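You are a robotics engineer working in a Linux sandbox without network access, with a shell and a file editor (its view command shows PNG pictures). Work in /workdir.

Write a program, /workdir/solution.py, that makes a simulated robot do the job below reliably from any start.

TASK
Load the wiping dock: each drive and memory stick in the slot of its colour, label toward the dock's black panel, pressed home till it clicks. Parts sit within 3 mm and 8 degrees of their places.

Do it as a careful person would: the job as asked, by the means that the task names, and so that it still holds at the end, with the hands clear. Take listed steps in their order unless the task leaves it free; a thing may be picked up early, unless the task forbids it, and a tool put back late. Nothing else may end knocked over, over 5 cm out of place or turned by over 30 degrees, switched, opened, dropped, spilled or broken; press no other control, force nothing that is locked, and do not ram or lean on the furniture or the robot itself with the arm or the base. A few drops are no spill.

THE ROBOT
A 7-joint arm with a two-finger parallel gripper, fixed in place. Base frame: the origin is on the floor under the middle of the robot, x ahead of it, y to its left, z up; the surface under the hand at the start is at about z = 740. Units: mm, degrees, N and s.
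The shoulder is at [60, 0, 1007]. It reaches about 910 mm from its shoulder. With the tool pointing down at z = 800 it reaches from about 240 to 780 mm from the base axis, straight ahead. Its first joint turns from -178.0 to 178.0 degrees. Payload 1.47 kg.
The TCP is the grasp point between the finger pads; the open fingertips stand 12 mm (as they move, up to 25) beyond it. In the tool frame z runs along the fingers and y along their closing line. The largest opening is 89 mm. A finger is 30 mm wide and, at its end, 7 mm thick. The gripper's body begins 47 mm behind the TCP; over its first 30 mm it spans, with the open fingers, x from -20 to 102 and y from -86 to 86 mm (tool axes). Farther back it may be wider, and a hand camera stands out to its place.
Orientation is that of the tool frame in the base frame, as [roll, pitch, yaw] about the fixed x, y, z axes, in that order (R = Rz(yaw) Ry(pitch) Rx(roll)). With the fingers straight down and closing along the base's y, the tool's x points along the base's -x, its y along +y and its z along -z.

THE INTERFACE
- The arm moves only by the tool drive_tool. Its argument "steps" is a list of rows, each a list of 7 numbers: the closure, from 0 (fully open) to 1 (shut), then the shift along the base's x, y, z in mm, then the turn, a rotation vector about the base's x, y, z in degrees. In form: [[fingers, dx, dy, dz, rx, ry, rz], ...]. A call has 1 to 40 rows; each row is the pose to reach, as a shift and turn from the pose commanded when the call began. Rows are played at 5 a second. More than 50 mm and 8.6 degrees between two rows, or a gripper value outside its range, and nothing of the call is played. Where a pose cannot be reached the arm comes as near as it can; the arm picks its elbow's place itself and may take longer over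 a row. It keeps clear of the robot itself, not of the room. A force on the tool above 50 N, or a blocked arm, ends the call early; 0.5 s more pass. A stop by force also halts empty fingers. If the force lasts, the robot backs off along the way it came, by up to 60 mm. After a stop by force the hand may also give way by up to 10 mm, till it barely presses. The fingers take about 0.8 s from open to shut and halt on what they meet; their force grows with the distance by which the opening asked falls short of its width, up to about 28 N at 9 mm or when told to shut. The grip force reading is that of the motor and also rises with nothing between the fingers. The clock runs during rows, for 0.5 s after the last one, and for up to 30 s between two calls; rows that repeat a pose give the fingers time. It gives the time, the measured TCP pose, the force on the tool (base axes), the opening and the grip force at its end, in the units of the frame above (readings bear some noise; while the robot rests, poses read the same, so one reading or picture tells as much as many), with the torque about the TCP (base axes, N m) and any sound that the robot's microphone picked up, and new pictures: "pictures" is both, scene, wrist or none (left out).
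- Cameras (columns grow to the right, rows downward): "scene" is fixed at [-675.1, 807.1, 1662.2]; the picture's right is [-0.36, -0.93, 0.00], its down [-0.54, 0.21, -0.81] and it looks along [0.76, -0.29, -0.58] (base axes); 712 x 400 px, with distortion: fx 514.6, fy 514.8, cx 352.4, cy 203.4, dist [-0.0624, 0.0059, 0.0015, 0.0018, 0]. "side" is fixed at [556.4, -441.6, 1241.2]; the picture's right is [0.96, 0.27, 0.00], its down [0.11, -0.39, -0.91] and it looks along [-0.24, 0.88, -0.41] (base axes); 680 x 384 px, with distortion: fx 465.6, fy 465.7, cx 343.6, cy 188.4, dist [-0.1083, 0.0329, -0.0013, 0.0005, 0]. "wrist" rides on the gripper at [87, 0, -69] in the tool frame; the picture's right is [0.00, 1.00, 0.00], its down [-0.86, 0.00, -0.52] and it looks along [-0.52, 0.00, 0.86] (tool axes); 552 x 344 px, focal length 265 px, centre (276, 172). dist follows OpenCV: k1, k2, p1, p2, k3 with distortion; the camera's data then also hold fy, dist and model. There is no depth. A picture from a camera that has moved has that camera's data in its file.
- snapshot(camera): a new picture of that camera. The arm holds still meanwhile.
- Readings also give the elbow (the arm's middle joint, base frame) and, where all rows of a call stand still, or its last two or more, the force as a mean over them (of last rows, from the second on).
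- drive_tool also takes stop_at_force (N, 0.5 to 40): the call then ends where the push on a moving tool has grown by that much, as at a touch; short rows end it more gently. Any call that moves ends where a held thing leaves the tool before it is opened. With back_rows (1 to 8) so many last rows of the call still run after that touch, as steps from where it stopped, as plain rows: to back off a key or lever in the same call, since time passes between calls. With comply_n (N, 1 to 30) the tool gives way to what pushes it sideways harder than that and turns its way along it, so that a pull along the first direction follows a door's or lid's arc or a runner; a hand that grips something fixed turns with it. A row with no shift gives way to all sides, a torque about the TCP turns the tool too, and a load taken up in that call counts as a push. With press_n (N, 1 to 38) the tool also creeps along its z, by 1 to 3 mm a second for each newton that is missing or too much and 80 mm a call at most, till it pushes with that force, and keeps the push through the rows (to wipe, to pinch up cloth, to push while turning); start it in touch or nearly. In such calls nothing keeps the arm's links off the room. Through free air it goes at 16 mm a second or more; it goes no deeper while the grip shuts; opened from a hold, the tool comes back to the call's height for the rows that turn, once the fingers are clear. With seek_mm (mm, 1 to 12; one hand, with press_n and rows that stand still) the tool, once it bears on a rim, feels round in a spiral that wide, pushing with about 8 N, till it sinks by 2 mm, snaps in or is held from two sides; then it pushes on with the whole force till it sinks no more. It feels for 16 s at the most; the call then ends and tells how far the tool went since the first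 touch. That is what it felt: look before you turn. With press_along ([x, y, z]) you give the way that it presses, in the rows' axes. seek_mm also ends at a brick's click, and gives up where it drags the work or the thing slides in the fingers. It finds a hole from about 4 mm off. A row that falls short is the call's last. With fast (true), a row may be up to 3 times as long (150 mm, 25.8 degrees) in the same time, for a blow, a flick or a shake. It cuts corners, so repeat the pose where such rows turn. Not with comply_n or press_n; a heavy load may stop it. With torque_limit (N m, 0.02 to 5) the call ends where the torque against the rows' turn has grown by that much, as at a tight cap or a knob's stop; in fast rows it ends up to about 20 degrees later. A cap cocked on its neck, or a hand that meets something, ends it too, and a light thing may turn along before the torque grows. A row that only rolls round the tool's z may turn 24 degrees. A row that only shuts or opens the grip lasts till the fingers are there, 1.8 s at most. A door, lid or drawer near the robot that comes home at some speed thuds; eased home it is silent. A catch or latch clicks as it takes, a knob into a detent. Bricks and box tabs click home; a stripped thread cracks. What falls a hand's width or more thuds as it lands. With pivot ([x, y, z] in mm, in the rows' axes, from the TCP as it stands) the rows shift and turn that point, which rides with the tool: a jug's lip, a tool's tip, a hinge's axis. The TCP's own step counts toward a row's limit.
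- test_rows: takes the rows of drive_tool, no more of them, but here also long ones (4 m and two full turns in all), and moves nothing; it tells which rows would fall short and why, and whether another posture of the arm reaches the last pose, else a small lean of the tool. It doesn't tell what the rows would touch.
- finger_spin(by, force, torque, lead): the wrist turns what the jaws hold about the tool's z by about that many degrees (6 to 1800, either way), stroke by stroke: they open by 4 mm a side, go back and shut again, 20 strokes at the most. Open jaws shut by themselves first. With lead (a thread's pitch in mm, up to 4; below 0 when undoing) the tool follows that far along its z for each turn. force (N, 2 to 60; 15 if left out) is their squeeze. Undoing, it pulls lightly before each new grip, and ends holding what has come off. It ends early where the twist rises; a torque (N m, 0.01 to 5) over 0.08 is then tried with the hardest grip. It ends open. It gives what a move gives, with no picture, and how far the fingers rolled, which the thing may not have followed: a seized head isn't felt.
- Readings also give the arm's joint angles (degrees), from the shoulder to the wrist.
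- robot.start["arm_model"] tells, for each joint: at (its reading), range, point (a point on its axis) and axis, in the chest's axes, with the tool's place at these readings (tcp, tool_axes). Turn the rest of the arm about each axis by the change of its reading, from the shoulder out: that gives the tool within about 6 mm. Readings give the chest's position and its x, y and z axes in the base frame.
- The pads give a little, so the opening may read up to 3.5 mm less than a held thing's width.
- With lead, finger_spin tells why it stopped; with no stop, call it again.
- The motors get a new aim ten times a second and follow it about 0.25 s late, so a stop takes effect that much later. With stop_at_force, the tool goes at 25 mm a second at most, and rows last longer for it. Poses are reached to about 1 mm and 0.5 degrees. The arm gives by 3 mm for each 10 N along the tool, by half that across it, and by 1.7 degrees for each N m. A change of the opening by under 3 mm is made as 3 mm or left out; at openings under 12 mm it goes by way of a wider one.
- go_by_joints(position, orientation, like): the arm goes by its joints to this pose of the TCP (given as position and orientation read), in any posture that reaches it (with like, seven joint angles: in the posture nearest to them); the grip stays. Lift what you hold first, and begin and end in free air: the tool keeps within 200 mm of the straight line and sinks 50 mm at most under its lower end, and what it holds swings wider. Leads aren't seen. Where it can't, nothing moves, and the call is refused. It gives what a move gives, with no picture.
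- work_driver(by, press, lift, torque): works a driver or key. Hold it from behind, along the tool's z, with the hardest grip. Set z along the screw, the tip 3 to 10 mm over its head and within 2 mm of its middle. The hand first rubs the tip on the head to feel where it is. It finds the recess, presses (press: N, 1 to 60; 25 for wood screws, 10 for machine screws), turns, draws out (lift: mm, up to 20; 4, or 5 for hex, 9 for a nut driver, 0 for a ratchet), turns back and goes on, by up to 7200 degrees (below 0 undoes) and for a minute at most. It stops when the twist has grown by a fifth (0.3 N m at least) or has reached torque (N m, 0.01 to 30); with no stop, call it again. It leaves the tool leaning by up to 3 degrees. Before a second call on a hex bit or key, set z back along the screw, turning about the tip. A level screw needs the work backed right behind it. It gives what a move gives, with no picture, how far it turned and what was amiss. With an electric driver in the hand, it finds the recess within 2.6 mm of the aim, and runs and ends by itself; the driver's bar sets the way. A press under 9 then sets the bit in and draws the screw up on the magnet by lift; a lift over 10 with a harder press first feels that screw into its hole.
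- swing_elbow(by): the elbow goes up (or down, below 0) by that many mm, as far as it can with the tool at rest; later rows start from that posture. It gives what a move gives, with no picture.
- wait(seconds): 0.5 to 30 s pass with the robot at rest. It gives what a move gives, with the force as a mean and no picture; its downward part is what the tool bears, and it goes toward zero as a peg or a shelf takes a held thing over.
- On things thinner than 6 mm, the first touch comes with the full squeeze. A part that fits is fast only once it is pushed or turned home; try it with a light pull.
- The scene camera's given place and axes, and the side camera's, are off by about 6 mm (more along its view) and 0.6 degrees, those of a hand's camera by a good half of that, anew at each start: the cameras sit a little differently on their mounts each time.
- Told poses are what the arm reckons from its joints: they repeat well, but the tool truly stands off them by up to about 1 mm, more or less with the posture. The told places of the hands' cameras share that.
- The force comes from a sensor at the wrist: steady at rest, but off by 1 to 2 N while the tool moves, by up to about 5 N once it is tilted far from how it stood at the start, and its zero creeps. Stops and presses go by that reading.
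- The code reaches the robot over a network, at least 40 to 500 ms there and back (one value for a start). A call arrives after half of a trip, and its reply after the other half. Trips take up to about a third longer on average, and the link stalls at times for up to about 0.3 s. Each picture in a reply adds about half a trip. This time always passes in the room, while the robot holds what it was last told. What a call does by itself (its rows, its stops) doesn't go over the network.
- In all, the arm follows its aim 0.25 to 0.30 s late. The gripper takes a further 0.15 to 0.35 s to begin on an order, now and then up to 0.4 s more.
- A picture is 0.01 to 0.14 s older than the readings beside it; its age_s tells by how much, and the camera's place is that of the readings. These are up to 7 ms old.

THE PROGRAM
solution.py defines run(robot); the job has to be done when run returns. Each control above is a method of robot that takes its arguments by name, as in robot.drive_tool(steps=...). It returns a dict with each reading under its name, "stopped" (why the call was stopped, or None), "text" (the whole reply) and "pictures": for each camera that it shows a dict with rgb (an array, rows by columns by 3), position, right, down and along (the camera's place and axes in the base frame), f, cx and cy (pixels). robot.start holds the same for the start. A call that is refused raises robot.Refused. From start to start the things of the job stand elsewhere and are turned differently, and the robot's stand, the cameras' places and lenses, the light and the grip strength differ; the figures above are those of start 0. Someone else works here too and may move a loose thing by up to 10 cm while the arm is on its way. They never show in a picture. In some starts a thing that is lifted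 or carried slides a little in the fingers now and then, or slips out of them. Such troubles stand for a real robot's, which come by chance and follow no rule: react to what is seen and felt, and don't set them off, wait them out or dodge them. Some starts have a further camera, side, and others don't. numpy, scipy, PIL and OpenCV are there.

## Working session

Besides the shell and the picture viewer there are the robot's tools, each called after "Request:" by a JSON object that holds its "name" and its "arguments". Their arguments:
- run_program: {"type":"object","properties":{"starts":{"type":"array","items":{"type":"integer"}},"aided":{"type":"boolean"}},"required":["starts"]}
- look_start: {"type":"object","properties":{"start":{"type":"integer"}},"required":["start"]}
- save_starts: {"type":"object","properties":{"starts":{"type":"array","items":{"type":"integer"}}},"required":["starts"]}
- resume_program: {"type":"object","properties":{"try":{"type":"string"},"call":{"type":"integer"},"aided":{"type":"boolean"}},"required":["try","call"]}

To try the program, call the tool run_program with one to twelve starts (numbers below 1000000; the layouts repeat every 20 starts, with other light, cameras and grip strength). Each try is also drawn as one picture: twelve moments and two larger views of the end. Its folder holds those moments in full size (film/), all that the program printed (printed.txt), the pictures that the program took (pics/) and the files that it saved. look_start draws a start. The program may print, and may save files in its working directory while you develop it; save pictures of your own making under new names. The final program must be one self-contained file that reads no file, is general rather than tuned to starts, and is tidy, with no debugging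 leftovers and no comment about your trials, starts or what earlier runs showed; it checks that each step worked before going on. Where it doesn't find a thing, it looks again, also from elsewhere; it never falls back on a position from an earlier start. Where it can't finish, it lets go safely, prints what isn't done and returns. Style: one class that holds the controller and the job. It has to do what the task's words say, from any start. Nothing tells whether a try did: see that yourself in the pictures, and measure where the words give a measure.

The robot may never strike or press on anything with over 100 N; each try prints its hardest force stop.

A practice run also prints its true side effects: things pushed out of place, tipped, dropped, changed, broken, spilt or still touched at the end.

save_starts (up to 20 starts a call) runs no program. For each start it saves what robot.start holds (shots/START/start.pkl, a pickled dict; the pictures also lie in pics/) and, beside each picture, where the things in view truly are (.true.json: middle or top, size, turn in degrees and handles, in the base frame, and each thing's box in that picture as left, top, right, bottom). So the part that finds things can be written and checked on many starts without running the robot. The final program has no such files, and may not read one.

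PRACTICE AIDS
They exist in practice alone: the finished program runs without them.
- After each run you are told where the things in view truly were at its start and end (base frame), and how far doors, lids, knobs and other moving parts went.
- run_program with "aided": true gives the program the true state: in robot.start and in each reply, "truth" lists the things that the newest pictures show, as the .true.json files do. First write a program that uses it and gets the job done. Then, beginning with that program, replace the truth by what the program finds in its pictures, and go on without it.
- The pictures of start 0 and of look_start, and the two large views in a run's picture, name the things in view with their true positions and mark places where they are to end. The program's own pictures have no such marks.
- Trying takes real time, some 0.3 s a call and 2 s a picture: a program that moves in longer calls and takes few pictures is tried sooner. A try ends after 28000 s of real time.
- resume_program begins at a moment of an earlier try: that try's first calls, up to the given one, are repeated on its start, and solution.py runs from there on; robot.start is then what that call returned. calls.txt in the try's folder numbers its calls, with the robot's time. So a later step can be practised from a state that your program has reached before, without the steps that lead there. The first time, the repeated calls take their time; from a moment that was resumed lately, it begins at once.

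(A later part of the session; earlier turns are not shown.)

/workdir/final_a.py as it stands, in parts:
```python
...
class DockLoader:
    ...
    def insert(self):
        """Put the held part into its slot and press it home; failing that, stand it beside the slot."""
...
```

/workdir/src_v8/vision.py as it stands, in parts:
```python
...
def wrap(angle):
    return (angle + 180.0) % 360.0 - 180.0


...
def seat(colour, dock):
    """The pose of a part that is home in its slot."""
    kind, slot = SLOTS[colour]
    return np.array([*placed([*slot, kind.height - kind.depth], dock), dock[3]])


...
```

Request:
{"name": "run_program", "arguments": {"starts": [100,101,102,103,104,105,106,107,108,109]}}

```text
start 100: the program ran to its end; ended at 930 s after 472 calls; force stops 0; side effects: none; picture: runs/028_start100/film.png
truly, at the start (base frame, mm): wiping dock middle [336.0, 468.0, 771.0], turned 132.0 degrees; desktop drive middle [99.0, 660.0, 823.0], turned 62.0 degrees; desktop drive middle [161.0, 627.0, 823.0], turned -118.0 degrees; laptop drive middle [546.0, 250.0, 800.0], turned -151.0 degrees; laptop drive middle [575.0, 198.0, 800.0], turned 29.0 degrees; memory stick middle [504.0, 141.0, 786.0], turned -151.0 degrees; memory stick middle [460.0, 219.0, 786.0], turned 29.0 degrees; memory stick middle [526.0, 101.0, 786.0], turned 29.0 degrees; memory stick middle [482.0, 180.0, 786.0], turned -151.0 degrees; stick holder middle [544.0, 192.0, 755.0], turned -61.0 degrees
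truly, at the end (base frame, mm): wiping dock middle [336.0, 468.0, 771.0], turned 132.0 degrees; desktop drive middle [377.0, 377.0, 836.0], turned 132.0 degrees; desktop drive middle [422.0, 417.0, 836.0], turned 132.0 degrees; laptop drive middle [308.0, 454.0, 824.0], turned 131.0 degrees; laptop drive middle [353.0, 494.0, 824.0], turned 132.0 degrees; memory stick middle [260.0, 508.0, 818.0], turned 132.0 degrees; memory stick middle [229.0, 544.0, 818.0], turned 131.0 degrees; memory stick middle [306.0, 548.0, 818.0], turned 131.0 degrees; memory stick middle [273.0, 584.0, 818.0], turned 132.0 degrees; dock leaflet middle [332.0, 768.0, 873.0], turned -43.0 degrees; mailer leaflet middle [650.0, 452.0, 873.0], turned 135.0 degrees; drive holder middle [129.0, 643.0, 755.0], turned -28.0 degrees; mailer tuck flap middle [603.0, 716.0, 741.0], turned to -0.0 degrees (shut 90.0, open 0.0)
truly, parts that move: mailer tuck flap turns from 90 (shut) to 0 (open) degrees: -0 at the start, -0 to -0 on the way, -0 at the end
All eight parts clicked home.

start 101: the program ran to its end; ended at 778 s after 461 calls; force stops 0; side effects: none; picture: runs/028_start101/film.png
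truly, at the start (base frame, mm): wiping dock middle [286.0, 507.0, 771.0], turned -48.0 degrees; desktop drive middle [14.0, 721.0, 823.0], turned 57.0 degrees; desktop drive middle [73.0, 682.0, 823.0], turned -123.0 degrees; laptop drive middle [490.0, 295.0, 800.0], turned -113.0 degrees; laptop drive middle [545.0, 271.0, 800.0], turned 67.0 degrees; memory stick middle [524.0, 183.0, 786.0], turned -113.0 degrees; memory stick middle [441.0, 218.0, 786.0], turned 67.0 degrees; memory stick middle [566.0, 165.0, 786.0], turned 67.0 degrees; memory stick middle [483.0, 200.0, 786.0], turned -113.0 degrees; stick holder middle [524.0, 248.0, 755.0], turned -23.0 degrees; mailer leaflet middle [615.0, 487.0, 873.0], turned 135.0 degrees
truly, at the end (base frame, mm): wiping dock middle [286.0, 507.0, 771.0], turned -48.0 degrees; desktop drive middle [244.0, 597.0, 836.0], turned -47.0 degrees; desktop drive middle [199.0, 557.0, 836.0], turned -47.0 degrees; laptop drive middle [313.0, 521.0, 824.0], turned -48.0 degrees; laptop drive middle [269.0, 481.0, 824.0], turned -48.0 degrees; memory stick middle [362.0, 468.0, 818.0], turned -47.0 degrees; memory stick middle [394.0, 433.0, 818.0], turned -48.0 degrees; memory stick middle [317.0, 428.0, 818.0], turned -48.0 degrees; memory stick middle [350.0, 392.0, 818.0], turned -48.0 degrees; mailer leaflet middle [615.0, 487.0, 873.0], turned 135.0 degrees; stick holder middle [524.0, 248.0, 755.0], turned -23.0 degrees
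truly, parts that move: mailer tuck flap turns from 90 (shut) to 0 (open) degrees: -0 at the start, -0 to -0 on the way, -0 at the end; mailer right lid wing turns from 90 (shut) to 0 (open) degrees: 0 at the start, 0 to 0 on the way, 0 at the end
All eight parts clicked home.

start 102: the program ran to its end; ended at 773 s after 482 calls; force stops 0; side effects: none; picture: runs/028_start102/film.png
truly, at the start (base frame, mm): wiping dock middle [348.0, 471.0, 771.0], turned -72.0 degrees; desktop drive middle [137.0, 718.0, 823.0], turned 43.0 degrees; desktop drive middle [185.0, 667.0, 823.0], turned -137.0 degrees; laptop drive middle [570.0, 318.0, 800.0], turned -124.0 degrees; laptop drive middle [620.0, 284.0, 800.0], turned 56.0 degrees; memory stick middle [582.0, 202.0, 786.0], turned -124.0 degrees; memory stick middle [507.0, 252.0, 786.0], turned 56.0 degrees; memory stick middle [619.0, 176.0, 786.0], turned 56.0 degrees; memory stick middle [544.0, 227.0, 786.0], turned -124.0 degrees; stick holder middle [595.0, 265.0, 755.0], turned -34.0 degrees
truly, at the end (base frame, mm): wiping dock middle [348.0, 471.0, 771.0], turned -72.0 degrees; desktop drive middle [346.0, 570.0, 836.0], turned -72.0 degrees; desktop drive middle [289.0, 551.0, 836.0], turned -71.0 degrees; laptop drive middle [379.0, 473.0, 824.0], turned -71.0 degrees; laptop drive middle [322.0, 454.0, 824.0], turned -71.0 degrees; memory stick middle [402.0, 404.0, 818.0], turned -71.0 degrees; memory stick middle [417.0, 358.0, 818.0], turned -72.0 degrees; memory stick middle [345.0, 386.0, 818.0], turned -72.0 degrees; memory stick middle [360.0, 340.0, 818.0], turned -72.0 degrees; mailer leaflet middle [685.0, 487.0, 873.0], turned 135.0 degrees; stick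 holder middle [595.0, 265.0, 755.0], turned -34.0 degrees
truly, parts that move: mailer tuck flap turns from 90 (shut) to 0 (open) degrees: -0 at the start, -0 to -0 on the way, -0 at the end; mailer right lid wing turns from 90 (shut) to 0 (open) degrees: 0 at the start, 0 to 0 on the way, 0 at the end
All eight parts clicked home.

start 103: the program ran to its end; ended at 973 s after 499 calls; force stops 0; side effects: none; picture: runs/028_start103/film.png
truly, at the start (base frame, mm): wiping dock middle [401.0, 500.0, 771.0], turned -30.0 degrees; desktop drive middle [162.0, 795.0, 823.0], turned 61.0 degrees; desktop drive middle [223.0, 760.0, 823.0], turned -119.0 degrees; laptop drive middle [592.0, 332.0, 800.0], turned -147.0 degrees; laptop drive middle [625.0, 282.0, 800.0], turned 33.0 degrees; memory stick middle [557.0, 220.0, 786.0], turned -147.0 degrees; memory stick middle [508.0, 295.0, 786.0], turned 33.0 degrees; memory stick middle [582.0, 182.0, 786.0], turned 33.0 degrees; memory stick middle [533.0, 258.0, 786.0], turned -147.0 degrees; stick holder middle [594.0, 274.0, 755.0], turned -57.0 degrees
truly, at the end (base frame, mm): wiping dock middle [401.0, 500.0, 771.0], turned -30.0 degrees; desktop drive middle [334.0, 574.0, 836.0], turned -30.0 degrees; desktop drive middle [304.0, 522.0, 836.0], turned -30.0 degrees; laptop drive middle [423.0, 522.0, 824.0], turned -30.0 degrees; laptop drive middle [393.0, 470.0, 824.0], turned -30.0 degrees; memory stick middle [485.0, 486.0, 818.0], turned -30.0 degrees; memory stick middle [527.0, 462.0, 818.0], turned -30.0 degrees; memory stick middle [455.0, 434.0, 818.0], turned -31.0 degrees; memory stick middle [497.0, 410.0, 818.0], turned -30.0 degrees; mailer leaflet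 middle [721.0, 523.0, 873.0], turned 135.0 degrees; stick holder middle [594.0, 274.0, 755.0], turned -57.0 degrees; dock leaflet middle [411.0, 835.0, 873.0], turned -45.0 degrees
truly, parts that move: mailer tuck flap turns from 90 (shut) to 0 (open) degrees: -0 at the start, -0 to -0 on the way, -0 at the end
All eight parts clicked home.

start 104: the program ran to its end; ended at 877 s after 498 calls; force stops 0; side effects: none; picture: runs/028_start104/film.png
truly, at the start (base frame, mm): wiping dock middle [347.0, 394.0, 771.0], turned 136.0 degrees; desktop drive middle [129.0, 608.0, 823.0], turned 40.0 degrees; desktop drive middle [174.0, 555.0, 823.0], turned -140.0 degrees; laptop drive middle [583.0, 227.0, 800.0], turned -120.0 degrees; laptop drive middle [635.0, 197.0, 800.0], turned 60.0 degrees; memory stick middle [604.0, 111.0, 786.0], turned -120.0 degrees; memory stick middle [525.0, 156.0, 786.0], turned 60.0 degrees; memory stick middle [643.0, 89.0, 786.0], turned 60.0 degrees; memory stick middle [564.0, 134.0, 786.0], turned -120.0 degrees; drive holder middle [151.0, 582.0, 755.0], turned -50.0 degrees; dock leaflet middle [362.0, 719.0, 873.0], turned -47.0 degrees
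truly, at the end (base frame, mm): wiping dock middle [347.0, 394.0, 771.0], turned 136.0 degrees; desktop drive middle [394.0, 306.0, 836.0], turned 136.0 degrees; desktop drive middle [436.0, 349.0, 836.0], turned 136.0 degrees; laptop drive middle [321.0, 378.0, 824.0], turned 136.0 degrees; laptop drive middle [362.0, 421.0, 824.0], turned 136.0 degrees; memory stick middle [269.0, 428.0, 818.0], turned 136.0 degrees; memory stick middle [235.0, 461.0, 818.0], turned 135.0 degrees; memory stick middle [311.0, 471.0, 818.0], turned 135.0 degrees; memory stick middle [276.0, 505.0, 818.0], turned 136.0 degrees; dock leaflet middle [362.0, 719.0, 873.0], turned -47.0 degrees; drive holder middle [151.0, 581.0, 755.0], turned -50.0 degrees; mailer leaflet middle [685.0, 417.0, 873.0], turned 135.0 degrees
truly, parts that move: mailer tuck flap turns from 90 (shut) to 0 (open) degrees: -0 at the start, -0 to -0 on the way, -0 at the end
All eight parts clicked home.

start 105: the program ran to its end; ended at 853 s after 461 calls; force stops 0; side effects: none; picture: runs/028_start105/film.png
truly, at the start (base frame, mm): wiping dock middle [321.0, 322.0, 771.0], turned -51.0 degrees; desktop drive middle [76.0, 508.0, 823.0], turned 68.0 degrees; desktop drive middle [141.0, 481.0, 823.0], turned -112.0 degrees; laptop drive middle [490.0, 153.0, 800.0], turned -134.0 degrees; laptop drive middle [533.0, 111.0, 800.0], turned 46.0 degrees; memory stick middle [482.0, 36.0, 786.0], turned -134.0 degrees; memory stick middle [417.0, 99.0, 786.0], turned 46.0 degrees; memory stick middle [514.0, 5.0, 786.0], turned 46.0 degrees; memory stick middle [449.0, 67.0, 786.0], turned -134.0 degrees; stick holder middle [505.0, 96.0, 755.0], turned -44.0 degrees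; mailer leaflet middle [650.0, 311.0, 873.0], turned 135.0 degrees
truly, at the end (base frame, mm): wiping dock middle [320.0, 322.0, 771.0], turned -51.0 degrees; desktop drive middle [284.0, 414.0, 836.0], turned -51.0 degrees; desktop drive middle [237.0, 376.0, 836.0], turned -51.0 degrees; laptop drive middle [349.0, 334.0, 824.0], turned -51.0 degrees; laptop drive middle [302.0, 296.0, 824.0], turned -51.0 degrees; memory stick middle [394.0, 278.0, 818.0], turned -51.0 degrees; memory stick middle [424.0, 242.0, 818.0], turned -51.0 degrees; memory stick middle [348.0, 240.0, 818.0], turned -51.0 degrees; memory stick middle [378.0, 203.0, 818.0], turned -51.0 degrees; stick holder middle [505.0, 96.0, 755.0], turned -44.0 degrees
truly, parts that move: mailer tuck flap turns from 90 (shut) to 0 (open) degrees: -0 at the start, -0 to -0 on the way, -0 at the end
All eight parts clicked home.

start 106: the program ran to its end; ended at 785 s after 470 calls; force stops 0; side effects: none; picture: runs/028_start106/film.png
truly, at the start (base frame, mm): wiping dock middle [299.0, 408.0, 771.0], turned -48.0 degrees; desktop drive middle [88.0, 626.0, 823.0], turned 31.0 degrees; desktop drive middle [124.0, 566.0, 823.0], turned -149.0 degrees; laptop drive middle [531.0, 232.0, 800.0], turned -150.0 degrees; laptop drive middle [561.0, 180.0, 800.0], turned 30.0 degrees; memory stick middle [491.0, 122.0, 786.0], turned -150.0 degrees; memory stick middle [446.0, 200.0, 786.0], turned 30.0 degrees; memory stick middle [513.0, 83.0, 786.0], turned 30.0 degrees; memory stick middle [468.0, 161.0, 786.0], turned -150.0 degrees; mailer leaflet middle [615.0, 417.0, 873.0], turned 135.0 degrees; stick holder middle [530.0, 174.0, 755.0], turned -60.0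 degrees; dock leaflet middle [305.0, 729.0, 873.0], turned -45.0 degrees
truly, at the end (base frame, mm): wiping dock middle [299.0, 408.0, 771.0], turned -48.0 degrees; desktop drive middle [258.0, 498.0, 836.0], turned -48.0 degrees; desktop drive middle [213.0, 458.0, 836.0], turned -48.0 degrees; laptop drive middle [327.0, 422.0, 824.0], turned -48.0 degrees; laptop drive middle [282.0, 382.0, 824.0], turned -48.0 degrees; memory stick middle [375.0, 368.0, 818.0], turned -48.0 degrees; memory stick middle [407.0, 333.0, 818.0], turned -48.0 degrees; memory stick middle [330.0, 328.0, 818.0], turned -48.0 degrees; memory stick middle [362.0, 292.0, 818.0], turned -48.0 degrees; mailer leaflet middle [615.0, 417.0, 873.0], turned 135.0 degrees; stick holder middle [530.0, 174.0, 755.0], turned -60.0 degrees
truly, parts that move: mailer lid turns from 90 (shut) to 0 (open) degrees: -0 at the start, -0 to -0 on the way, -0 at the end; mailer tuck flap turns from 90 (shut) to 0 (open) degrees: -0 at the start, -0 to -0 on the way, -0 at the end
All eight parts clicked home.

start 107: the program ran to its end; ended at 764 s after 466 calls; force stops 0; side effects: none; picture: runs/028_start107/film.png
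truly, at the start (base frame, mm): wiping dock middle [450.0, 330.0, 771.0], turned -37.0 degrees; desktop drive middle [229.0, 607.0, 823.0], turned 44.0 degrees; desktop drive middle [277.0, 556.0, 823.0], turned -136.0 degrees; laptop drive middle [618.0, 168.0, 800.0], turned -137.0 degrees; laptop drive middle [659.0, 125.0, 800.0], turned 43.0 degrees; memory stick middle [604.0, 52.0, 786.0], turned -137.0 degrees; memory stick middle [542.0, 117.0, 786.0], turned 43.0 degrees; memory stick middle [635.0, 19.0, 786.0], turned 43.0 degrees; memory stick middle [573.0, 85.0, 786.0], turned -137.0 degrees; stick holder middle [630.0, 111.0, 755.0], turned -47.0 degrees; mailer leaflet middle [756.0, 346.0, 873.0], turned 135.0 degrees
truly, at the end (base frame, mm): wiping dock middle [450.0, 330.0, 771.0], turned -37.0 degrees; desktop drive middle [391.0, 411.0, 836.0], turned -37.0 degrees; desktop drive middle [356.0, 363.0, 836.0], turned -37.0 degrees; laptop drive middle [474.0, 350.0, 824.0], turned -37.0 degrees; laptop drive middle [438.0, 301.0, 824.0], turned -37.0 degrees; memory stick middle [532.0, 307.0, 818.0], turned -37.0 degrees; memory stick middle [570.0, 279.0, 818.0], turned -37.0 degrees; memory stick middle [496.0, 259.0, 818.0], turned -36.0 degrees; memory stick middle [535.0, 230.0, 818.0], turned -37.0 degrees; stick holder middle [630.0, 111.0, 755.0], turned -47.0 degrees; mailer leaflet middle [756.0, 346.0, 873.0], turned 135.0 degrees
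truly, parts that move: mailer tuck flap turns from 90 (shut) to 0 (open) degrees: -0 at the start, -0 to -0 on the way, -0 at the end
All eight parts clicked home.

start 108: the program ran to its end; ended at 814 s after 509 calls; force stops 0; side effects: none; picture: runs/028_start108/film.png
truly, at the start (base frame, mm): wiping dock middle [397.0, 489.0, 771.0], turned -46.0 degrees; desktop drive middle [111.0, 654.0, 823.0], turned 72.0 degrees; desktop drive middle [177.0, 631.0, 823.0], turned -108.0 degrees; laptop drive middle [607.0, 287.0, 800.0], turned -162.0 degrees; laptop drive middle [625.0, 230.0, 800.0], turned 18.0 degrees; memory stick middle [544.0, 188.0, 786.0], turned -162.0 degrees; memory stick middle [516.0, 274.0, 786.0], turned 18.0 degrees; memory stick middle [557.0, 145.0, 786.0], turned 18.0 degrees; memory stick middle [530.0, 231.0, 786.0], turned -162.0 degrees; stick holder middle [593.0, 230.0, 755.0], turned -72.0 degrees
truly, at the end (base frame, mm): wiping dock middle [397.0, 489.0, 771.0], turned -46.0 degrees; desktop drive middle [354.0, 578.0, 836.0], turned -46.0 degrees; desktop drive middle [310.0, 537.0, 836.0], turned -46.0 degrees; laptop drive middle [425.0, 504.0, 824.0], turned -46.0 degrees; laptop drive middle [381.0, 462.0, 824.0], turned -46.0 degrees; memory stick middle [474.0, 452.0, 818.0], turned -47.0 degrees; memory stick middle [507.0, 417.0, 818.0], turned -47.0 degrees; memory stick middle [431.0, 411.0, 818.0], turned -47.0 degrees; memory stick middle [464.0, 375.0, 818.0], turned -46.0 degrees; mailer leaflet middle [721.0, 452.0, 873.0], turned 135.0 degrees; stick holder middle [593.0, 230.0, 755.0], turned -72.0 degrees
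truly, parts that move: mailer tuck flap turns from 90 (shut) to 0 (open) degrees: -0 at the start, -0 to -0 on the way, -0 at the end
All eight parts clicked home.

start 109: the program ran to its end; ended at 810 s after 477 calls; force stops 0; side effects: none; picture: runs/028_start109/film.png
truly, at the start (base frame, mm): wiping dock middle [316.0, 344.0, 771.0], turned -44.0 degrees; desktop drive middle [48.0, 549.0, 823.0], turned 32.0 degrees; desktop drive middle [85.0, 489.0, 823.0], turned -148.0 degrees; laptop drive middle [478.0, 136.0, 800.0], turned -125.0 degrees; laptop drive middle [527.0, 101.0, 800.0], turned 55.0 degrees; memory stick middle [487.0, 19.0, 786.0], turned -125.0 degrees; memory stick middle [413.0, 71.0, 786.0], turned 55.0 degrees; memory stick middle [523.0, -7.0, 786.0], turned 55.0 degrees; memory stick middle [450.0, 45.0, 786.0], turned -125.0 degrees; drive holder middle [67.0, 519.0, 755.0], turned -58.0 degrees; dock leaflet middle [282.0, 663.0, 873.0], turned -45.0 degrees
truly, at the end (base frame, mm): wiping dock middle [316.0, 344.0, 771.0], turned -44.0 degrees; desktop drive middle [269.0, 432.0, 836.0], turned -44.0 degrees; desktop drive middle [227.0, 389.0, 836.0], turned -44.0 degrees; laptop drive middle [343.0, 360.0, 824.0], turned -44.0 degrees; laptop drive middle [301.0, 317.0, 824.0], turned -44.0 degrees; memory stick middle [394.0, 310.0, 818.0], turned -45.0 degrees; memory stick middle [429.0, 276.0, 818.0], turned -45.0 degrees; memory stick middle [352.0, 267.0, 818.0], turned -45.0 degrees; memory stick middle [387.0, 233.0, 818.0], turned -44.0 degrees; stick holder middle [500.0, 83.0, 755.0], turned -36.0 degrees; mailer leaflet middle [615.0, 346.0, 873.0], turned 135.0 degrees
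truly, parts that move: mailer tuck flap turns from 90 (shut) to 0 (open) degrees: -0 at the start, -0 to -0 on the way, -0 at the end
All eight parts clicked home.
```

View /workdir/runs/028_start104/film.png

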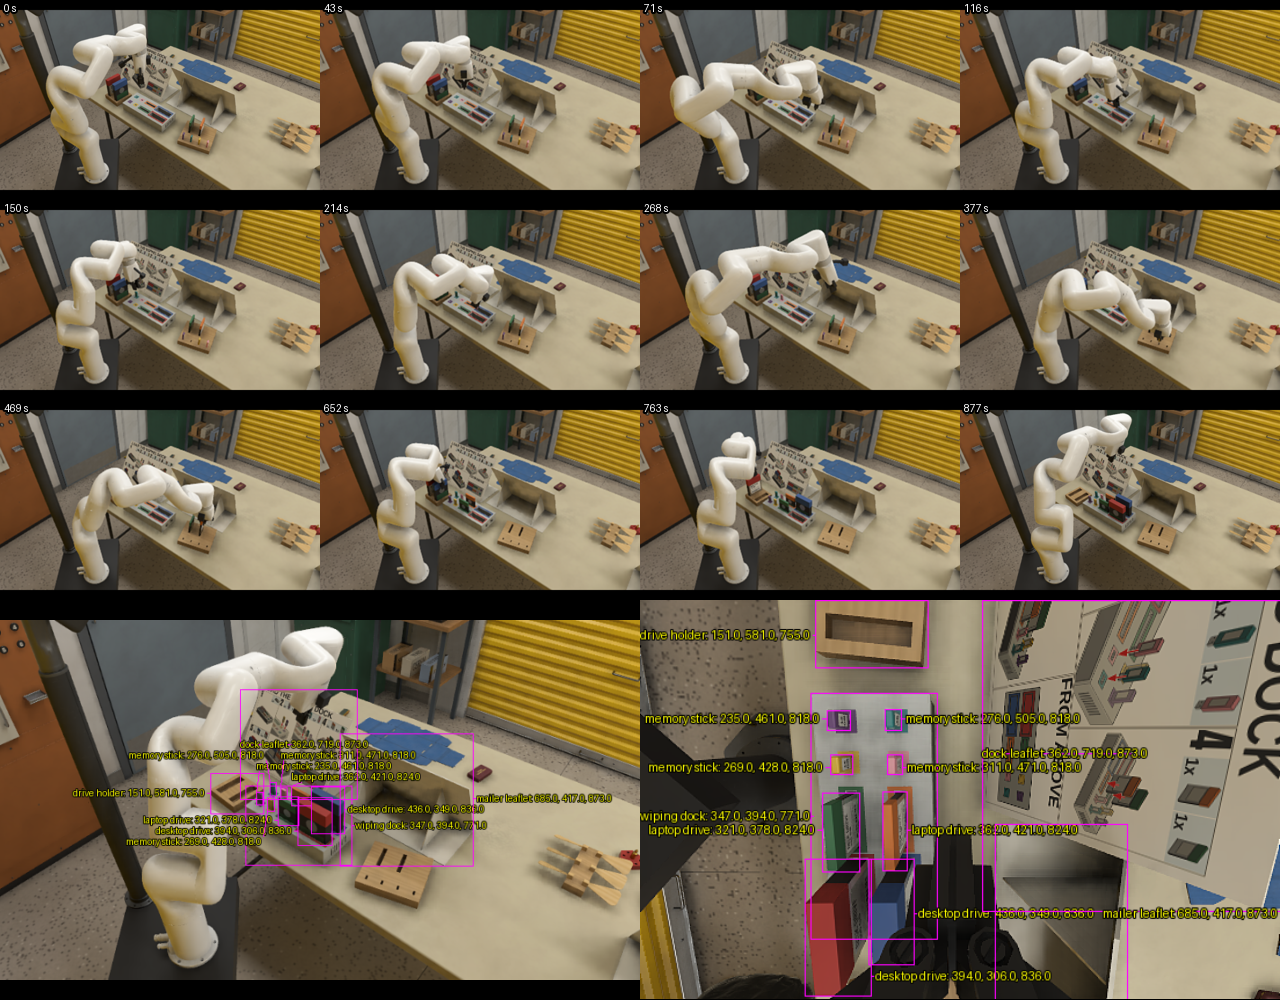

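```bash
cd /workdir && ls runs/028_start104 runs/028_start104/film | head -40; ls runs/028_start104/pics | tail -3
```

```text
runs/028_start104:
calls.txt
film
film.png
pics
printed.txt
solution.py

runs/028_start104/film:
00_0s.png
01_43s.png
02_71s.png
03_116s.png
04_150s.png
05_214s.png
06_268s.png
07_377s.png
08_469s.png
09_652s.png
10_763s.png
11_877s.png
546_wrist.png
548_wrist.json
548_wrist.png
```

Request:
{"name": "run_program", "arguments": {"starts": [110,111,112,113,114,115,116,117,118,119]}}

```text
start 110: the program ran to its end; ended at 1078 s after 655 calls; force stops 0; side effects: none; picture: runs/029_start110/film.png
truly, at the start (base frame, mm): wiping dock middle [393.0, 495.0, 771.0], turned -47.0 degrees; desktop drive middle [115.0, 722.0, 823.0], turned 72.0 degrees; desktop drive middle [182.0, 701.0, 823.0], turned -108.0 degrees; laptop drive middle [596.0, 340.0, 800.0], turned -131.0 degrees; laptop drive middle [641.0, 300.0, 800.0], turned 49.0 degrees; memory stick middle [594.0, 222.0, 786.0], turned -131.0 degrees; memory stick middle [525.0, 281.0, 786.0], turned 49.0 degrees; memory stick middle [628.0, 193.0, 786.0], turned 49.0 degrees; memory stick middle [560.0, 252.0, 786.0], turned -131.0 degrees
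truly, at the end (base frame, mm): wiping dock middle [393.0, 495.0, 771.0], turned -47.0 degrees; desktop drive middle [351.0, 585.0, 836.0], turned -47.0 degrees; desktop drive middle [307.0, 544.0, 836.0], turned -47.0 degrees; laptop drive middle [421.0, 509.0, 824.0], turned -47.0 degrees; laptop drive middle [377.0, 468.0, 824.0], turned -47.0 degrees; memory stick middle [470.0, 456.0, 818.0], turned -48.0 degrees; memory stick middle [502.0, 421.0, 818.0], turned -48.0 degrees; memory stick middle [425.0, 416.0, 818.0], turned -48.0 degrees; memory stick middle [458.0, 380.0, 818.0], turned -47.0 degrees; mailer leaflet middle [721.0, 523.0, 873.0], turned 135.0 degrees; stick holder middle [614.0, 284.0, 755.0], turned -41.0 degrees
truly, parts that move: mailer tuck flap turns from 90 (shut) to 0 (open) degrees: -0 at the start, -0 to -0 on the way, -0 at the end
yellow: it slipped out of the fingers
yellow: it lies where the fingers cannot take it
yellow: it lies where the fingers cannot take it
All eight parts clicked home.

start 111: the program ran to its end; ended at 879 s after 465 calls; force stops 0; side effects: none; picture: runs/029_start111/film.png
truly, at the start (base frame, mm): wiping dock middle [390.0, 490.0, 771.0], turned -41.0 degrees; desktop drive middle [162.0, 746.0, 823.0], turned 48.0 degrees; desktop drive middle [214.0, 699.0, 823.0], turned -132.0 degrees; laptop drive middle [571.0, 289.0, 800.0], turned -146.0 degrees; laptop drive middle [605.0, 240.0, 800.0], turned 34.0 degrees; memory stick middle [539.0, 177.0, 786.0], turned -146.0 degrees; memory stick middle [488.0, 251.0, 786.0], turned 34.0 degrees; memory stick middle [564.0, 140.0, 786.0], turned 34.0 degrees; memory stick middle [513.0, 214.0, 786.0], turned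 -146.0 degrees; drive holder middle [188.0, 722.0, 755.0], turned -42.0 degrees
truly, at the end (base frame, mm): wiping dock middle [390.0, 490.0, 771.0], turned -41.0 degrees; desktop drive middle [337.0, 575.0, 836.0], turned -41.0 degrees; desktop drive middle [298.0, 529.0, 836.0], turned -41.0 degrees; laptop drive middle [416.0, 508.0, 824.0], turned -40.0 degrees; laptop drive middle [377.0, 462.0, 824.0], turned -41.0 degrees; memory stick middle [470.0, 461.0, 818.0], turned -40.0 degrees; memory stick middle [507.0, 430.0, 818.0], turned -41.0 degrees; memory stick middle [431.0, 415.0, 818.0], turned -41.0 degrees; memory stick middle [468.0, 384.0, 818.0], turned -41.0 degrees; mailer leaflet middle [685.0, 487.0, 873.0], turned 135.0 degrees; dock leaflet middle [374.0, 806.0, 873.0], turned -47.0 degrees; stick holder middle [575.0, 230.0, 755.0], turned -55.0 degrees
truly, parts that move: mailer left lid wing turns from 90 (shut) to 0 (open) degrees: 0 at the start, 0 to 0 on the way, 0 at the end; mailer lid turns from 90 (shut) to 0 (open) degrees: -0 at the start, -0 to -0 on the way, -0 at the end; mailer right lid wing turns from 90 (shut) to 0 (open) degrees: 0 at the start, 0 to 0 on the way, 0 at the end; mailer tuck flap turns from 90 (shut) to 0 (open) degrees: -0 at the start, -0 to -0 on the way, -0 at the end
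All eight parts clicked home.

start 112: the program ran to its end; ended at 884 s after 526 calls; force stops 0; side effects: none; picture: runs/029_start112/film.png
truly, at the start (base frame, mm): wiping dock middle [312.0, 394.0, 771.0], turned 135.0 degrees; desktop drive middle [106.0, 626.0, 823.0], turned 26.0 degrees; desktop drive middle [137.0, 563.0, 823.0], turned -154.0 degrees; laptop drive middle [497.0, 239.0, 800.0], turned -133.0 degrees; laptop drive middle [541.0, 199.0, 800.0], turned 47.0 degrees; memory stick middle [490.0, 122.0, 786.0], turned -133.0 degrees; memory stick middle [424.0, 184.0, 786.0], turned 47.0 degrees; memory stick middle [523.0, 92.0, 786.0], turned 47.0 degrees; memory stick middle [457.0, 153.0, 786.0], turned -133.0 degrees; drive holder middle [122.0, 595.0, 755.0], turned -64.0 degrees
truly, at the end (base frame, mm): wiping dock middle [312.0, 394.0, 771.0], turned 135.0 degrees; desktop drive middle [357.0, 305.0, 836.0], turned 135.0 degrees; desktop drive middle [400.0, 347.0, 836.0], turned 135.0 degrees; laptop drive middle [285.0, 378.0, 824.0], turned 135.0 degrees; laptop drive middle [328.0, 420.0, 824.0], turned 135.0 degrees; memory stick middle [234.0, 430.0, 818.0], turned 135.0 degrees; memory stick middle [201.0, 464.0, 818.0], turned 134.0 degrees; memory stick middle [277.0, 471.0, 818.0], turned 134.0 degrees; memory stick middle [243.0, 506.0, 818.0], turned 135.0 degrees; dock leaflet middle [297.0, 727.0, 873.0], turned -50.0 degrees; mailer leaflet middle [615.0, 417.0, 873.0], turned 135.0 degrees; drive holder middle [122.0, 594.0, 755.0], turned -64.0 degrees; mailer tuck flap middle [568.0, 681.0, 741.0], turned to -0.0 degrees (shut 90.0, open 0.0)
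truly, parts that move: mailer tuck flap turns from 90 (shut) to 0 (open) degrees: -0 at the start, -0 to -0 on the way, -0 at the end; mailer right lid wing turns from 90 (shut) to 0 (open) degrees: 0 at the start, 0 to 0 on the way, 0 at the end; mailer lid turns from 90 (shut) to 0 (open) degrees: -0 at the start, -0 to -0 on the way, -0 at the end
pink: it slipped out of the fingers
All eight parts clicked home.

start 113: the program ran to its end; ended at 749 s after 459 calls; force stops 0; side effects: none; picture: runs/029_start113/film.png
truly, at the start (base frame, mm): wiping dock middle [280.0, 455.0, 771.0], turned -59.0 degrees; desktop drive middle [37.0, 739.0, 823.0], turned 80.0 degrees; desktop drive middle [106.0, 727.0, 823.0], turned -100.0 degrees; laptop drive middle [539.0, 303.0, 800.0], turned -149.0 degrees; laptop drive middle [570.0, 251.0, 800.0], turned 31.0 degrees; memory stick middle [501.0, 192.0, 786.0], turned -149.0 degrees; memory stick middle [454.0, 269.0, 786.0], turned 31.0 degrees; memory stick middle [524.0, 153.0, 786.0], turned 31.0 degrees; memory stick middle [477.0, 231.0, 786.0], turned -149.0 degrees; stick holder middle [539.0, 244.0, 755.0], turned -59.0 degrees
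truly, at the end (base frame, mm): wiping dock middle [280.0, 455.0, 771.0], turned -59.0 degrees; desktop drive middle [257.0, 552.0, 836.0], turned -59.0 degrees; desktop drive middle [206.0, 522.0, 836.0], turned -59.0 degrees; laptop drive middle [310.0, 464.0, 824.0], turned -59.0 degrees; laptop drive middle [258.0, 433.0, 824.0], turned -59.0 degrees; memory stick middle [347.0, 401.0, 818.0], turned -59.0 degrees; memory stick middle [371.0, 360.0, 818.0], turned -59.0 degrees; memory stick middle [295.0, 370.0, 818.0], turned -59.0 degrees; memory stick middle [320.0, 329.0, 818.0], turned -59.0 degrees; stick holder middle [539.0, 244.0, 755.0], turned -59.0 degrees
truly, parts that move: mailer tuck flap turns from 90 (shut) to 0 (open) degrees: -0 at the start, -0 to -0 on the way, -0 at the end
All eight parts clicked home.

start 114: the program ran to its end; ended at 837 s after 498 calls; force stops 0; side effects: none; picture: runs/029_start114/film.png
truly, at the start (base frame, mm): wiping dock middle [349.0, 348.0, 771.0], turned -46.0 degrees; desktop drive middle [154.0, 618.0, 823.0], turned 47.0 degrees; desktop drive middle [206.0, 570.0, 823.0], turned -133.0 degrees; laptop drive middle [546.0, 141.0, 800.0], turned -118.0 degrees; laptop drive middle [598.0, 113.0, 800.0], turned 62.0 degrees; memory stick middle [569.0, 26.0, 786.0], turned -118.0 degrees; memory stick middle [490.0, 69.0, 786.0], turned 62.0 degrees; memory stick middle [609.0, 5.0, 786.0], turned 62.0 degrees; memory stick middle [529.0, 48.0, 786.0], turned -118.0 degrees; drive holder middle [180.0, 594.0, 755.0], turned -43.0 degrees; dock leaflet middle [389.0, 685.0, 873.0], turned -51.0 degrees
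truly, at the end (base frame, mm): wiping dock middle [348.0, 348.0, 771.0], turned -46.0 degrees; desktop drive middle [303.0, 437.0, 836.0], turned -46.0 degrees; desktop drive middle [261.0, 395.0, 836.0], turned -46.0 degrees; laptop drive middle [375.0, 363.0, 824.0], turned -46.0 degrees; laptop drive middle [333.0, 321.0, 824.0], turned -46.0 degrees; memory stick middle [426.0, 311.0, 818.0], turned -45.0 degrees; memory stick middle [459.0, 278.0, 818.0], turned -46.0 degrees; memory stick middle [383.0, 270.0, 818.0], turned -46.0 degrees; memory stick middle [416.0, 236.0, 818.0], turned -46.0 degrees; stick holder middle [575.0, 91.0, 755.0], turned -28.0 degrees
truly, parts that move: mailer tuck flap turns from 90 (shut) to 0 (open) degrees: -0 at the start, -0 to -0 on the way, -0 at the end
All eight parts clicked home.

start 115: the program ran to its end; ended at 866 s after 496 calls; force stops 0; side effects: none; picture: runs/029_start115/film.png
truly, at the start (base frame, mm): wiping dock middle [331.0, 368.0, 771.0], turned -51.0 degrees; desktop drive middle [112.0, 622.0, 823.0], turned 44.0 degrees; desktop drive middle [160.0, 571.0, 823.0], turned -136.0 degrees; laptop drive middle [567.0, 195.0, 800.0], turned -149.0 degrees; laptop drive middle [598.0, 144.0, 800.0], turned 31.0 degrees; memory stick middle [529.0, 84.0, 786.0], turned -149.0 degrees; memory stick middle [482.0, 162.0, 786.0], turned 31.0 degrees; memory stick middle [552.0, 46.0, 786.0], turned 31.0 degrees; memory stick middle [506.0, 123.0, 786.0], turned -149.0 degrees; drive holder middle [136.0, 597.0, 755.0], turned -46.0 degrees; dock leaflet middle [317.0, 673.0, 873.0], turned -45.0 degrees
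truly, at the end (base frame, mm): wiping dock middle [331.0, 368.0, 771.0], turned -51.0 degrees; desktop drive middle [295.0, 461.0, 836.0], turned -51.0 degrees; desktop drive middle [248.0, 423.0, 836.0], turned -51.0 degrees; laptop drive middle [359.0, 381.0, 824.0], turned -51.0 degrees; laptop drive middle [313.0, 343.0, 824.0], turned -51.0 degrees; memory stick middle [405.0, 324.0, 818.0], turned -51.0 degrees; memory stick middle [434.0, 287.0, 818.0], turned -51.0 degrees; memory stick middle [358.0, 287.0, 818.0], turned -51.0 degrees; memory stick middle [388.0, 249.0, 818.0], turned -51.0 degrees; stick holder middle [567.0, 137.0, 755.0], turned -59.0 degrees
truly, parts that move: mailer tuck flap turns from 90 (shut) to 0 (open) degrees: -0 at the start, -0 to -0 on the way, -0 at the end
All eight parts clicked home.

start 116: the program ran to its end; ended at 931 s after 528 calls; force stops 0; side effects: none; picture: runs/029_start116/film.png
truly, at the start (base frame, mm): wiping dock middle [290.0, 467.0, 771.0], turned 127.0 degrees; desktop drive middle [96.0, 740.0, 823.0], turned 30.0 degrees; desktop drive middle [131.0, 680.0, 823.0], turned -150.0 degrees; laptop drive middle [516.0, 295.0, 800.0], turned -145.0 degrees; laptop drive middle [551.0, 246.0, 800.0], turned 35.0 degrees; memory stick middle [486.0, 182.0, 786.0], turned -145.0 degrees; memory stick middle [434.0, 255.0, 786.0], turned 35.0 degrees; memory stick middle [512.0, 145.0, 786.0], turned 35.0 degrees; memory stick middle [460.0, 218.0, 786.0], turned -145.0 degrees; stick holder middle [520.0, 237.0, 755.0], turned -55.0 degrees
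truly, at the end (base frame, mm): wiping dock middle [290.0, 467.0, 771.0], turned 127.0 degrees; desktop drive middle [324.0, 373.0, 836.0], turned 127.0 degrees; desktop drive middle [371.0, 410.0, 836.0], turned 127.0 degrees; laptop drive middle [261.0, 455.0, 824.0], turned 127.0 degrees; laptop drive middle [309.0, 492.0, 824.0], turned 127.0 degrees; memory stick middle [217.0, 512.0, 818.0], turned 127.0 degrees; memory stick middle [188.0, 551.0, 818.0], turned 127.0 degrees; memory stick middle [265.0, 548.0, 818.0], turned 127.0 degrees; memory stick middle [236.0, 587.0, 818.0], turned 127.0 degrees; drive holder middle [113.0, 710.0, 755.0], turned -60.0 degrees; dock leaflet middle [340.0, 764.0, 873.0], turned -45.0 degrees
truly, parts that move: mailer tuck flap turns from 90 (shut) to 0 (open) degrees: -0 at the start, -0 to -0 on the way, -0 at the end
All eight parts clicked home.

start 117: the program ran to its end; ended at 833 s after 470 calls; force stops 0; side effects: none; picture: runs/029_start117/film.png
truly, at the start (base frame, mm): wiping dock middle [461.0, 395.0, 771.0], turned -52.0 degrees; desktop drive middle [220.0, 610.0, 823.0], turned 51.0 degrees; desktop drive middle [274.0, 566.0, 823.0], turned -129.0 degrees; laptop drive middle [671.0, 199.0, 800.0], turned -130.0 degrees; laptop drive middle [717.0, 161.0, 800.0], turned 50.0 degrees; memory stick middle [672.0, 82.0, 786.0], turned -130.0 degrees; memory stick middle [602.0, 140.0, 786.0], turned 50.0 degrees; memory stick middle [706.0, 53.0, 786.0], turned 50.0 degrees; memory stick middle [637.0, 111.0, 786.0], turned -130.0 degrees
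truly, at the end (base frame, mm): wiping dock middle [461.0, 395.0, 771.0], turned -52.0 degrees; desktop drive middle [426.0, 489.0, 836.0], turned -52.0 degrees; desktop drive middle [379.0, 452.0, 836.0], turned -52.0 degrees; laptop drive middle [489.0, 407.0, 824.0], turned -52.0 degrees; laptop drive middle [442.0, 370.0, 824.0], turned -52.0 degrees; memory stick middle [533.0, 350.0, 818.0], turned -53.0 degrees; memory stick middle [562.0, 312.0, 818.0], turned -53.0 degrees; memory stick middle [485.0, 313.0, 818.0], turned -53.0 degrees; memory stick middle [515.0, 275.0, 818.0], turned -53.0 degrees
truly, parts that move: mailer tuck flap turns from 90 (shut) to 0 (open) degrees: -0 at the start, -0 to -0 on the way, -0 at the end; mailer lid turns from 90 (shut) to 0 (open) degrees: -0 at the start, -0 to -0 on the way, -0 at the end; mailer right lid wing turns from 90 (shut) to 0 (open) degrees: 0 at the start, 0 to 0 on the way, 0 at the end
All eight parts clicked home.

start 118: the program ran to its end; ended at 859 s after 491 calls; force stops 0; side effects: none; picture: runs/029_start118/film.png
truly, at the start (base frame, mm): wiping dock middle [336.0, 468.0, 771.0], turned -48.0 degrees; desktop drive middle [109.0, 727.0, 823.0], turned 31.0 degrees; desktop drive middle [144.0, 667.0, 823.0], turned -149.0 degrees; laptop drive middle [549.0, 279.0, 800.0], turned -127.0 degrees; laptop drive middle [597.0, 243.0, 800.0], turned 53.0 degrees; memory stick middle [555.0, 162.0, 786.0], turned -127.0 degrees; memory stick middle [483.0, 216.0, 786.0], turned 53.0 degrees; memory stick middle [591.0, 135.0, 786.0], turned 53.0 degrees; memory stick middle [519.0, 189.0, 786.0], turned -127.0 degrees; stick holder middle [571.0, 225.0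, 755.0], turned -37.0 degrees
truly, at the end (base frame, mm): wiping dock middle [336.0, 468.0, 771.0], turned -48.0 degrees; desktop drive middle [295.0, 559.0, 836.0], turned -48.0 degrees; desktop drive middle [250.0, 520.0, 836.0], turned -48.0 degrees; laptop drive middle [364.0, 482.0, 824.0], turned -48.0 degrees; laptop drive middle [319.0, 443.0, 824.0], turned -48.0 degrees; memory stick middle [411.0, 428.0, 818.0], turned -48.0 degrees; memory stick middle [443.0, 393.0, 818.0], turned -49.0 degrees; memory stick middle [366.0, 389.0, 818.0], turned -48.0 degrees; memory stick middle [398.0, 353.0, 818.0], turned -49.0 degrees; stick holder middle [571.0, 225.0, 755.0], turned -37.0 degrees; mailer leaflet middle [650.0, 452.0, 873.0], turned 135.0 degrees
truly, parts that move: mailer tuck flap turns from 90 (shut) to 0 (open) degrees: -0 at the start, -0 to -0 on the way, -0 at the end
All eight parts clicked home.

start 119: the program ran to its end; ended at 992 s after 485 calls; force stops 0; side effects: none; picture: runs/029_start119/film.png
truly, at the start (base frame, mm): wiping dock middle [331.0, 535.0, 771.0], turned 146.0 degrees; desktop drive middle [117.0, 738.0, 823.0], turned 55.0 degrees; desktop drive middle [174.0, 697.0, 823.0], turned -125.0 degrees; laptop drive middle [597.0, 375.0, 800.0], turned -144.0 degrees; laptop drive middle [632.0, 326.0, 800.0], turned 36.0 degrees; memory stick middle [568.0, 261.0, 786.0], turned -144.0 degrees; memory stick middle [515.0, 334.0, 786.0], turned 36.0 degrees; memory stick middle [594.0, 225.0, 786.0], turned 36.0 degrees; memory stick middle [541.0, 298.0, 786.0], turned -144.0 degrees
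truly, at the end (base frame, mm): wiping dock middle [331.0, 535.0, 771.0], turned 146.0 degrees; desktop drive middle [393.0, 457.0, 836.0], turned 146.0 degrees; desktop drive middle [427.0, 506.0, 836.0], turned 146.0 degrees; laptop drive middle [308.0, 515.0, 824.0], turned 146.0 degrees; laptop drive middle [342.0, 565.0, 824.0], turned 146.0 degrees; memory stick middle [249.0, 555.0, 818.0], turned 146.0 degrees; memory stick middle [209.0, 583.0, 818.0], turned 146.0 degrees; memory stick middle [282.0, 605.0, 818.0], turned 145.0 degrees; memory stick middle [243.0, 633.0, 818.0], turned 146.0 degrees; dock leaflet middle [356.0, 857.0, 873.0], turned -40.0 degrees; drive holder middle [146.0, 717.0, 755.0], turned -35.0 degrees
truly, parts that move: mailer tuck flap turns from 90 (shut) to 0 (open) degrees: -0 at the start, -0 to -0 on the way, -0 at the end
All eight parts clicked home.
```

```bash
cd /workdir && cat > /tmp/m.py <<'E'
import numpy as np,sys
sys.path.insert(0,'/workdir/src')
from vision import *
T={100:"336 468 132|377 377 132|422 417 132|308 454 131|353 494 132|260 508 132|229 544 131|306 548 131|273 584 132",
101:"286 507 -48|244 597 -47|199 557 -47|313 521 -48|269 481 -48|362 468 -47|394 433 -48|317 428 -48|350 392 -48",
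102:"348 471 -72|346 570 -72|289 551 -71|379 473 -71|322 454 -71|402 404 -71|417 358 -72|345 386 -72|360 340 -72",
103:"401 500 -30|334 574 -30|304 522 -30|423 522 -30|393 470 -30|485 486 -30|527 462 -30|455 434 -31|497 410 -30",
104:"347 394 136|394 306 136|436 349 136|321 378 136|362 421 136|269 428 136|235 461 135|311 471 135|276 505 136",
105:"320 322 -51|284 414 -51|237 376 -51|349 334 -51|302 296 -51|394 278 -51|424 242 -51|348 240 -51|378 203 -51",
106:"299 408 -48|258 498 -48|213 458 -48|327 422 -48|282 382 -48|375 368 -48|407 333 -48|330 328 -48|362 292 -48",
107:"450 330 -37|391 411 -37|356 363 -37|474 350 -37|438 301 -37|532 307 -37|570 279 -37|496 259 -36|535 230 -37",
108:"397 489 -46|354 578 -46|310 537 -46|425 504 -46|381 462 -46|474 452 -47|507 417 -47|431 411 -47|464 375 -46",
109:"316 344 -44|269 432 -44|227 389 -44|343 360 -44|301 317 -44|394 310 -45|429 276 -45|352 267 -45|387 233 -44",
110:"393 495 -47|351 585 -47|307 544 -47|421 509 -47|377 468 -47|470 456 -48|502 421 -48|425 416 -48|458 380 -47",
111:"390 490 -41|337 575 -41|298 529 -41|416 508 -40|377 462 -41|470 461 -40|507 430 -41|431 415 -41|468 384 -41",
112:"312 394 135|357 305 135|400 347 135|285 378 135|328 420 135|234 430 135|201 464 134|277 471 134|243 506 135",
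113:"280 455 -59|257 552 -59|206 522 -59|310 464 -59|258 433 -59|347 401 -59|371 360 -59|295 370 -59|320 329 -59",
114:"348 348 -46|303 437 -46|261 395 -46|375 363 -46|333 321 -46|426 311 -45|459 278 -46|383 270 -46|416 236 -46",
115:"331 368 -51|295 461 -51|248 423 -51|359 381 -51|313 343 -51|405 324 -51|434 287 -51|358 287 -51|388 249 -51",
116:"290 467 127|324 373 127|371 410 127|261 455 127|309 492 127|217 512 127|188 551 127|265 548 127|236 587 127",
117:"461 395 -52|426 489 -52|379 452 -52|489 407 -52|442 370 -52|533 350 -53|562 312 -53|485 313 -53|515 275 -53",
118:"336 468 -48|295 559 -48|250 520 -48|364 482 -48|319 443 -48|411 428 -48|443 393 -49|366 389 -48|398 353 -49",
119:"331 535 146|393 457 146|427 506 146|308 515 146|342 565 146|249 555 146|209 583 146|282 605 145|243 633 146"}
C=['red','blue','green','orange','yellow','purple','pink','teal']
for s,t in T.items():
    A=np.array([x.split() for x in t.split('|')],float); d=np.array([*A[0,:2],802,A[0,2]])
    print(s,'%.1f mm %.0f deg'%(max(np.linalg.norm(seat(c,d)[:2]-a[:2]) for c,a in zip(C,A[1:])),abs(wrap(A[1:,2]-d[3])).max()),end=' | ')
E
python /tmp/m.py; echo; md5sum solution.py final_a.py runs/029_start119/solution.py; grep -n -iE "left the tool|thud" runs/029_start11[02]/calls.txt | cut -c1-260; head -3 runs/029_start110/calls.txt | cut -c1-250; ls runs/029_start110/film
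```

```text
100 1.7 mm 1 deg | 101 1.4 mm 1 deg | 102 2.2 mm 1 deg | 103 1.1 mm 1 deg | 104 1.3 mm 1 deg | 105 2.4 mm 0 deg | 106 1.7 mm 0 deg | 107 1.7 mm 1 deg | 108 2.3 mm 1 deg | 109 1.6 mm 1 deg | 110 2.1 mm 1 deg | 111 1.8 mm 1 deg | 112 1.7 mm 1 deg | 113 1.8 mm 0 deg | 114 2.1 mm 1 deg | 115 1.8 mm 0 deg | 116 1.8 mm 0 deg | 117 1.6 mm 1 deg | 118 1.4 mm 1 deg | 119 2.2 mm 1 deg | 
705404184a7ad1373bef6a2a45ca7bcb  solution.py
705404184a7ad1373bef6a2a45ca7bcb  final_a.py
705404184a7ad1373bef6a2a45ca7bcb  runs/029_start119/solution.py
1 1.0 s drive_tool
2 5.6 s drive_tool
3 9.2 s drive_tool
00_0s.png
01_46s.png
02_86s.png
03_110s.png
04_180s.png
05_258s.png
06_360s.png
07_502s.png
08_691s.png
09_814s.png
10_953s.png
11_1078s.png
```

View /workdir/runs/029_start110/film.png

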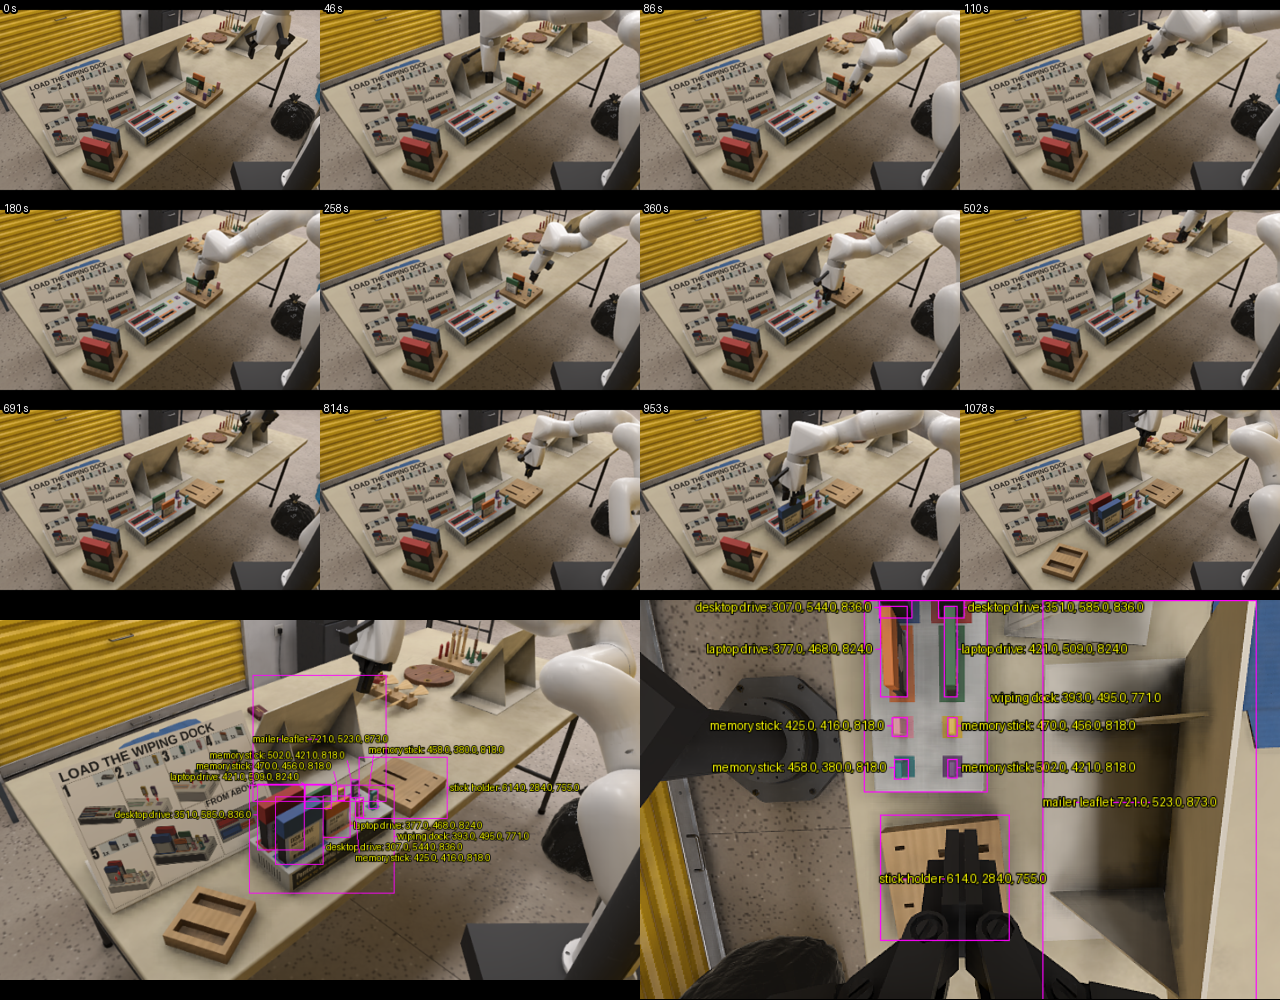

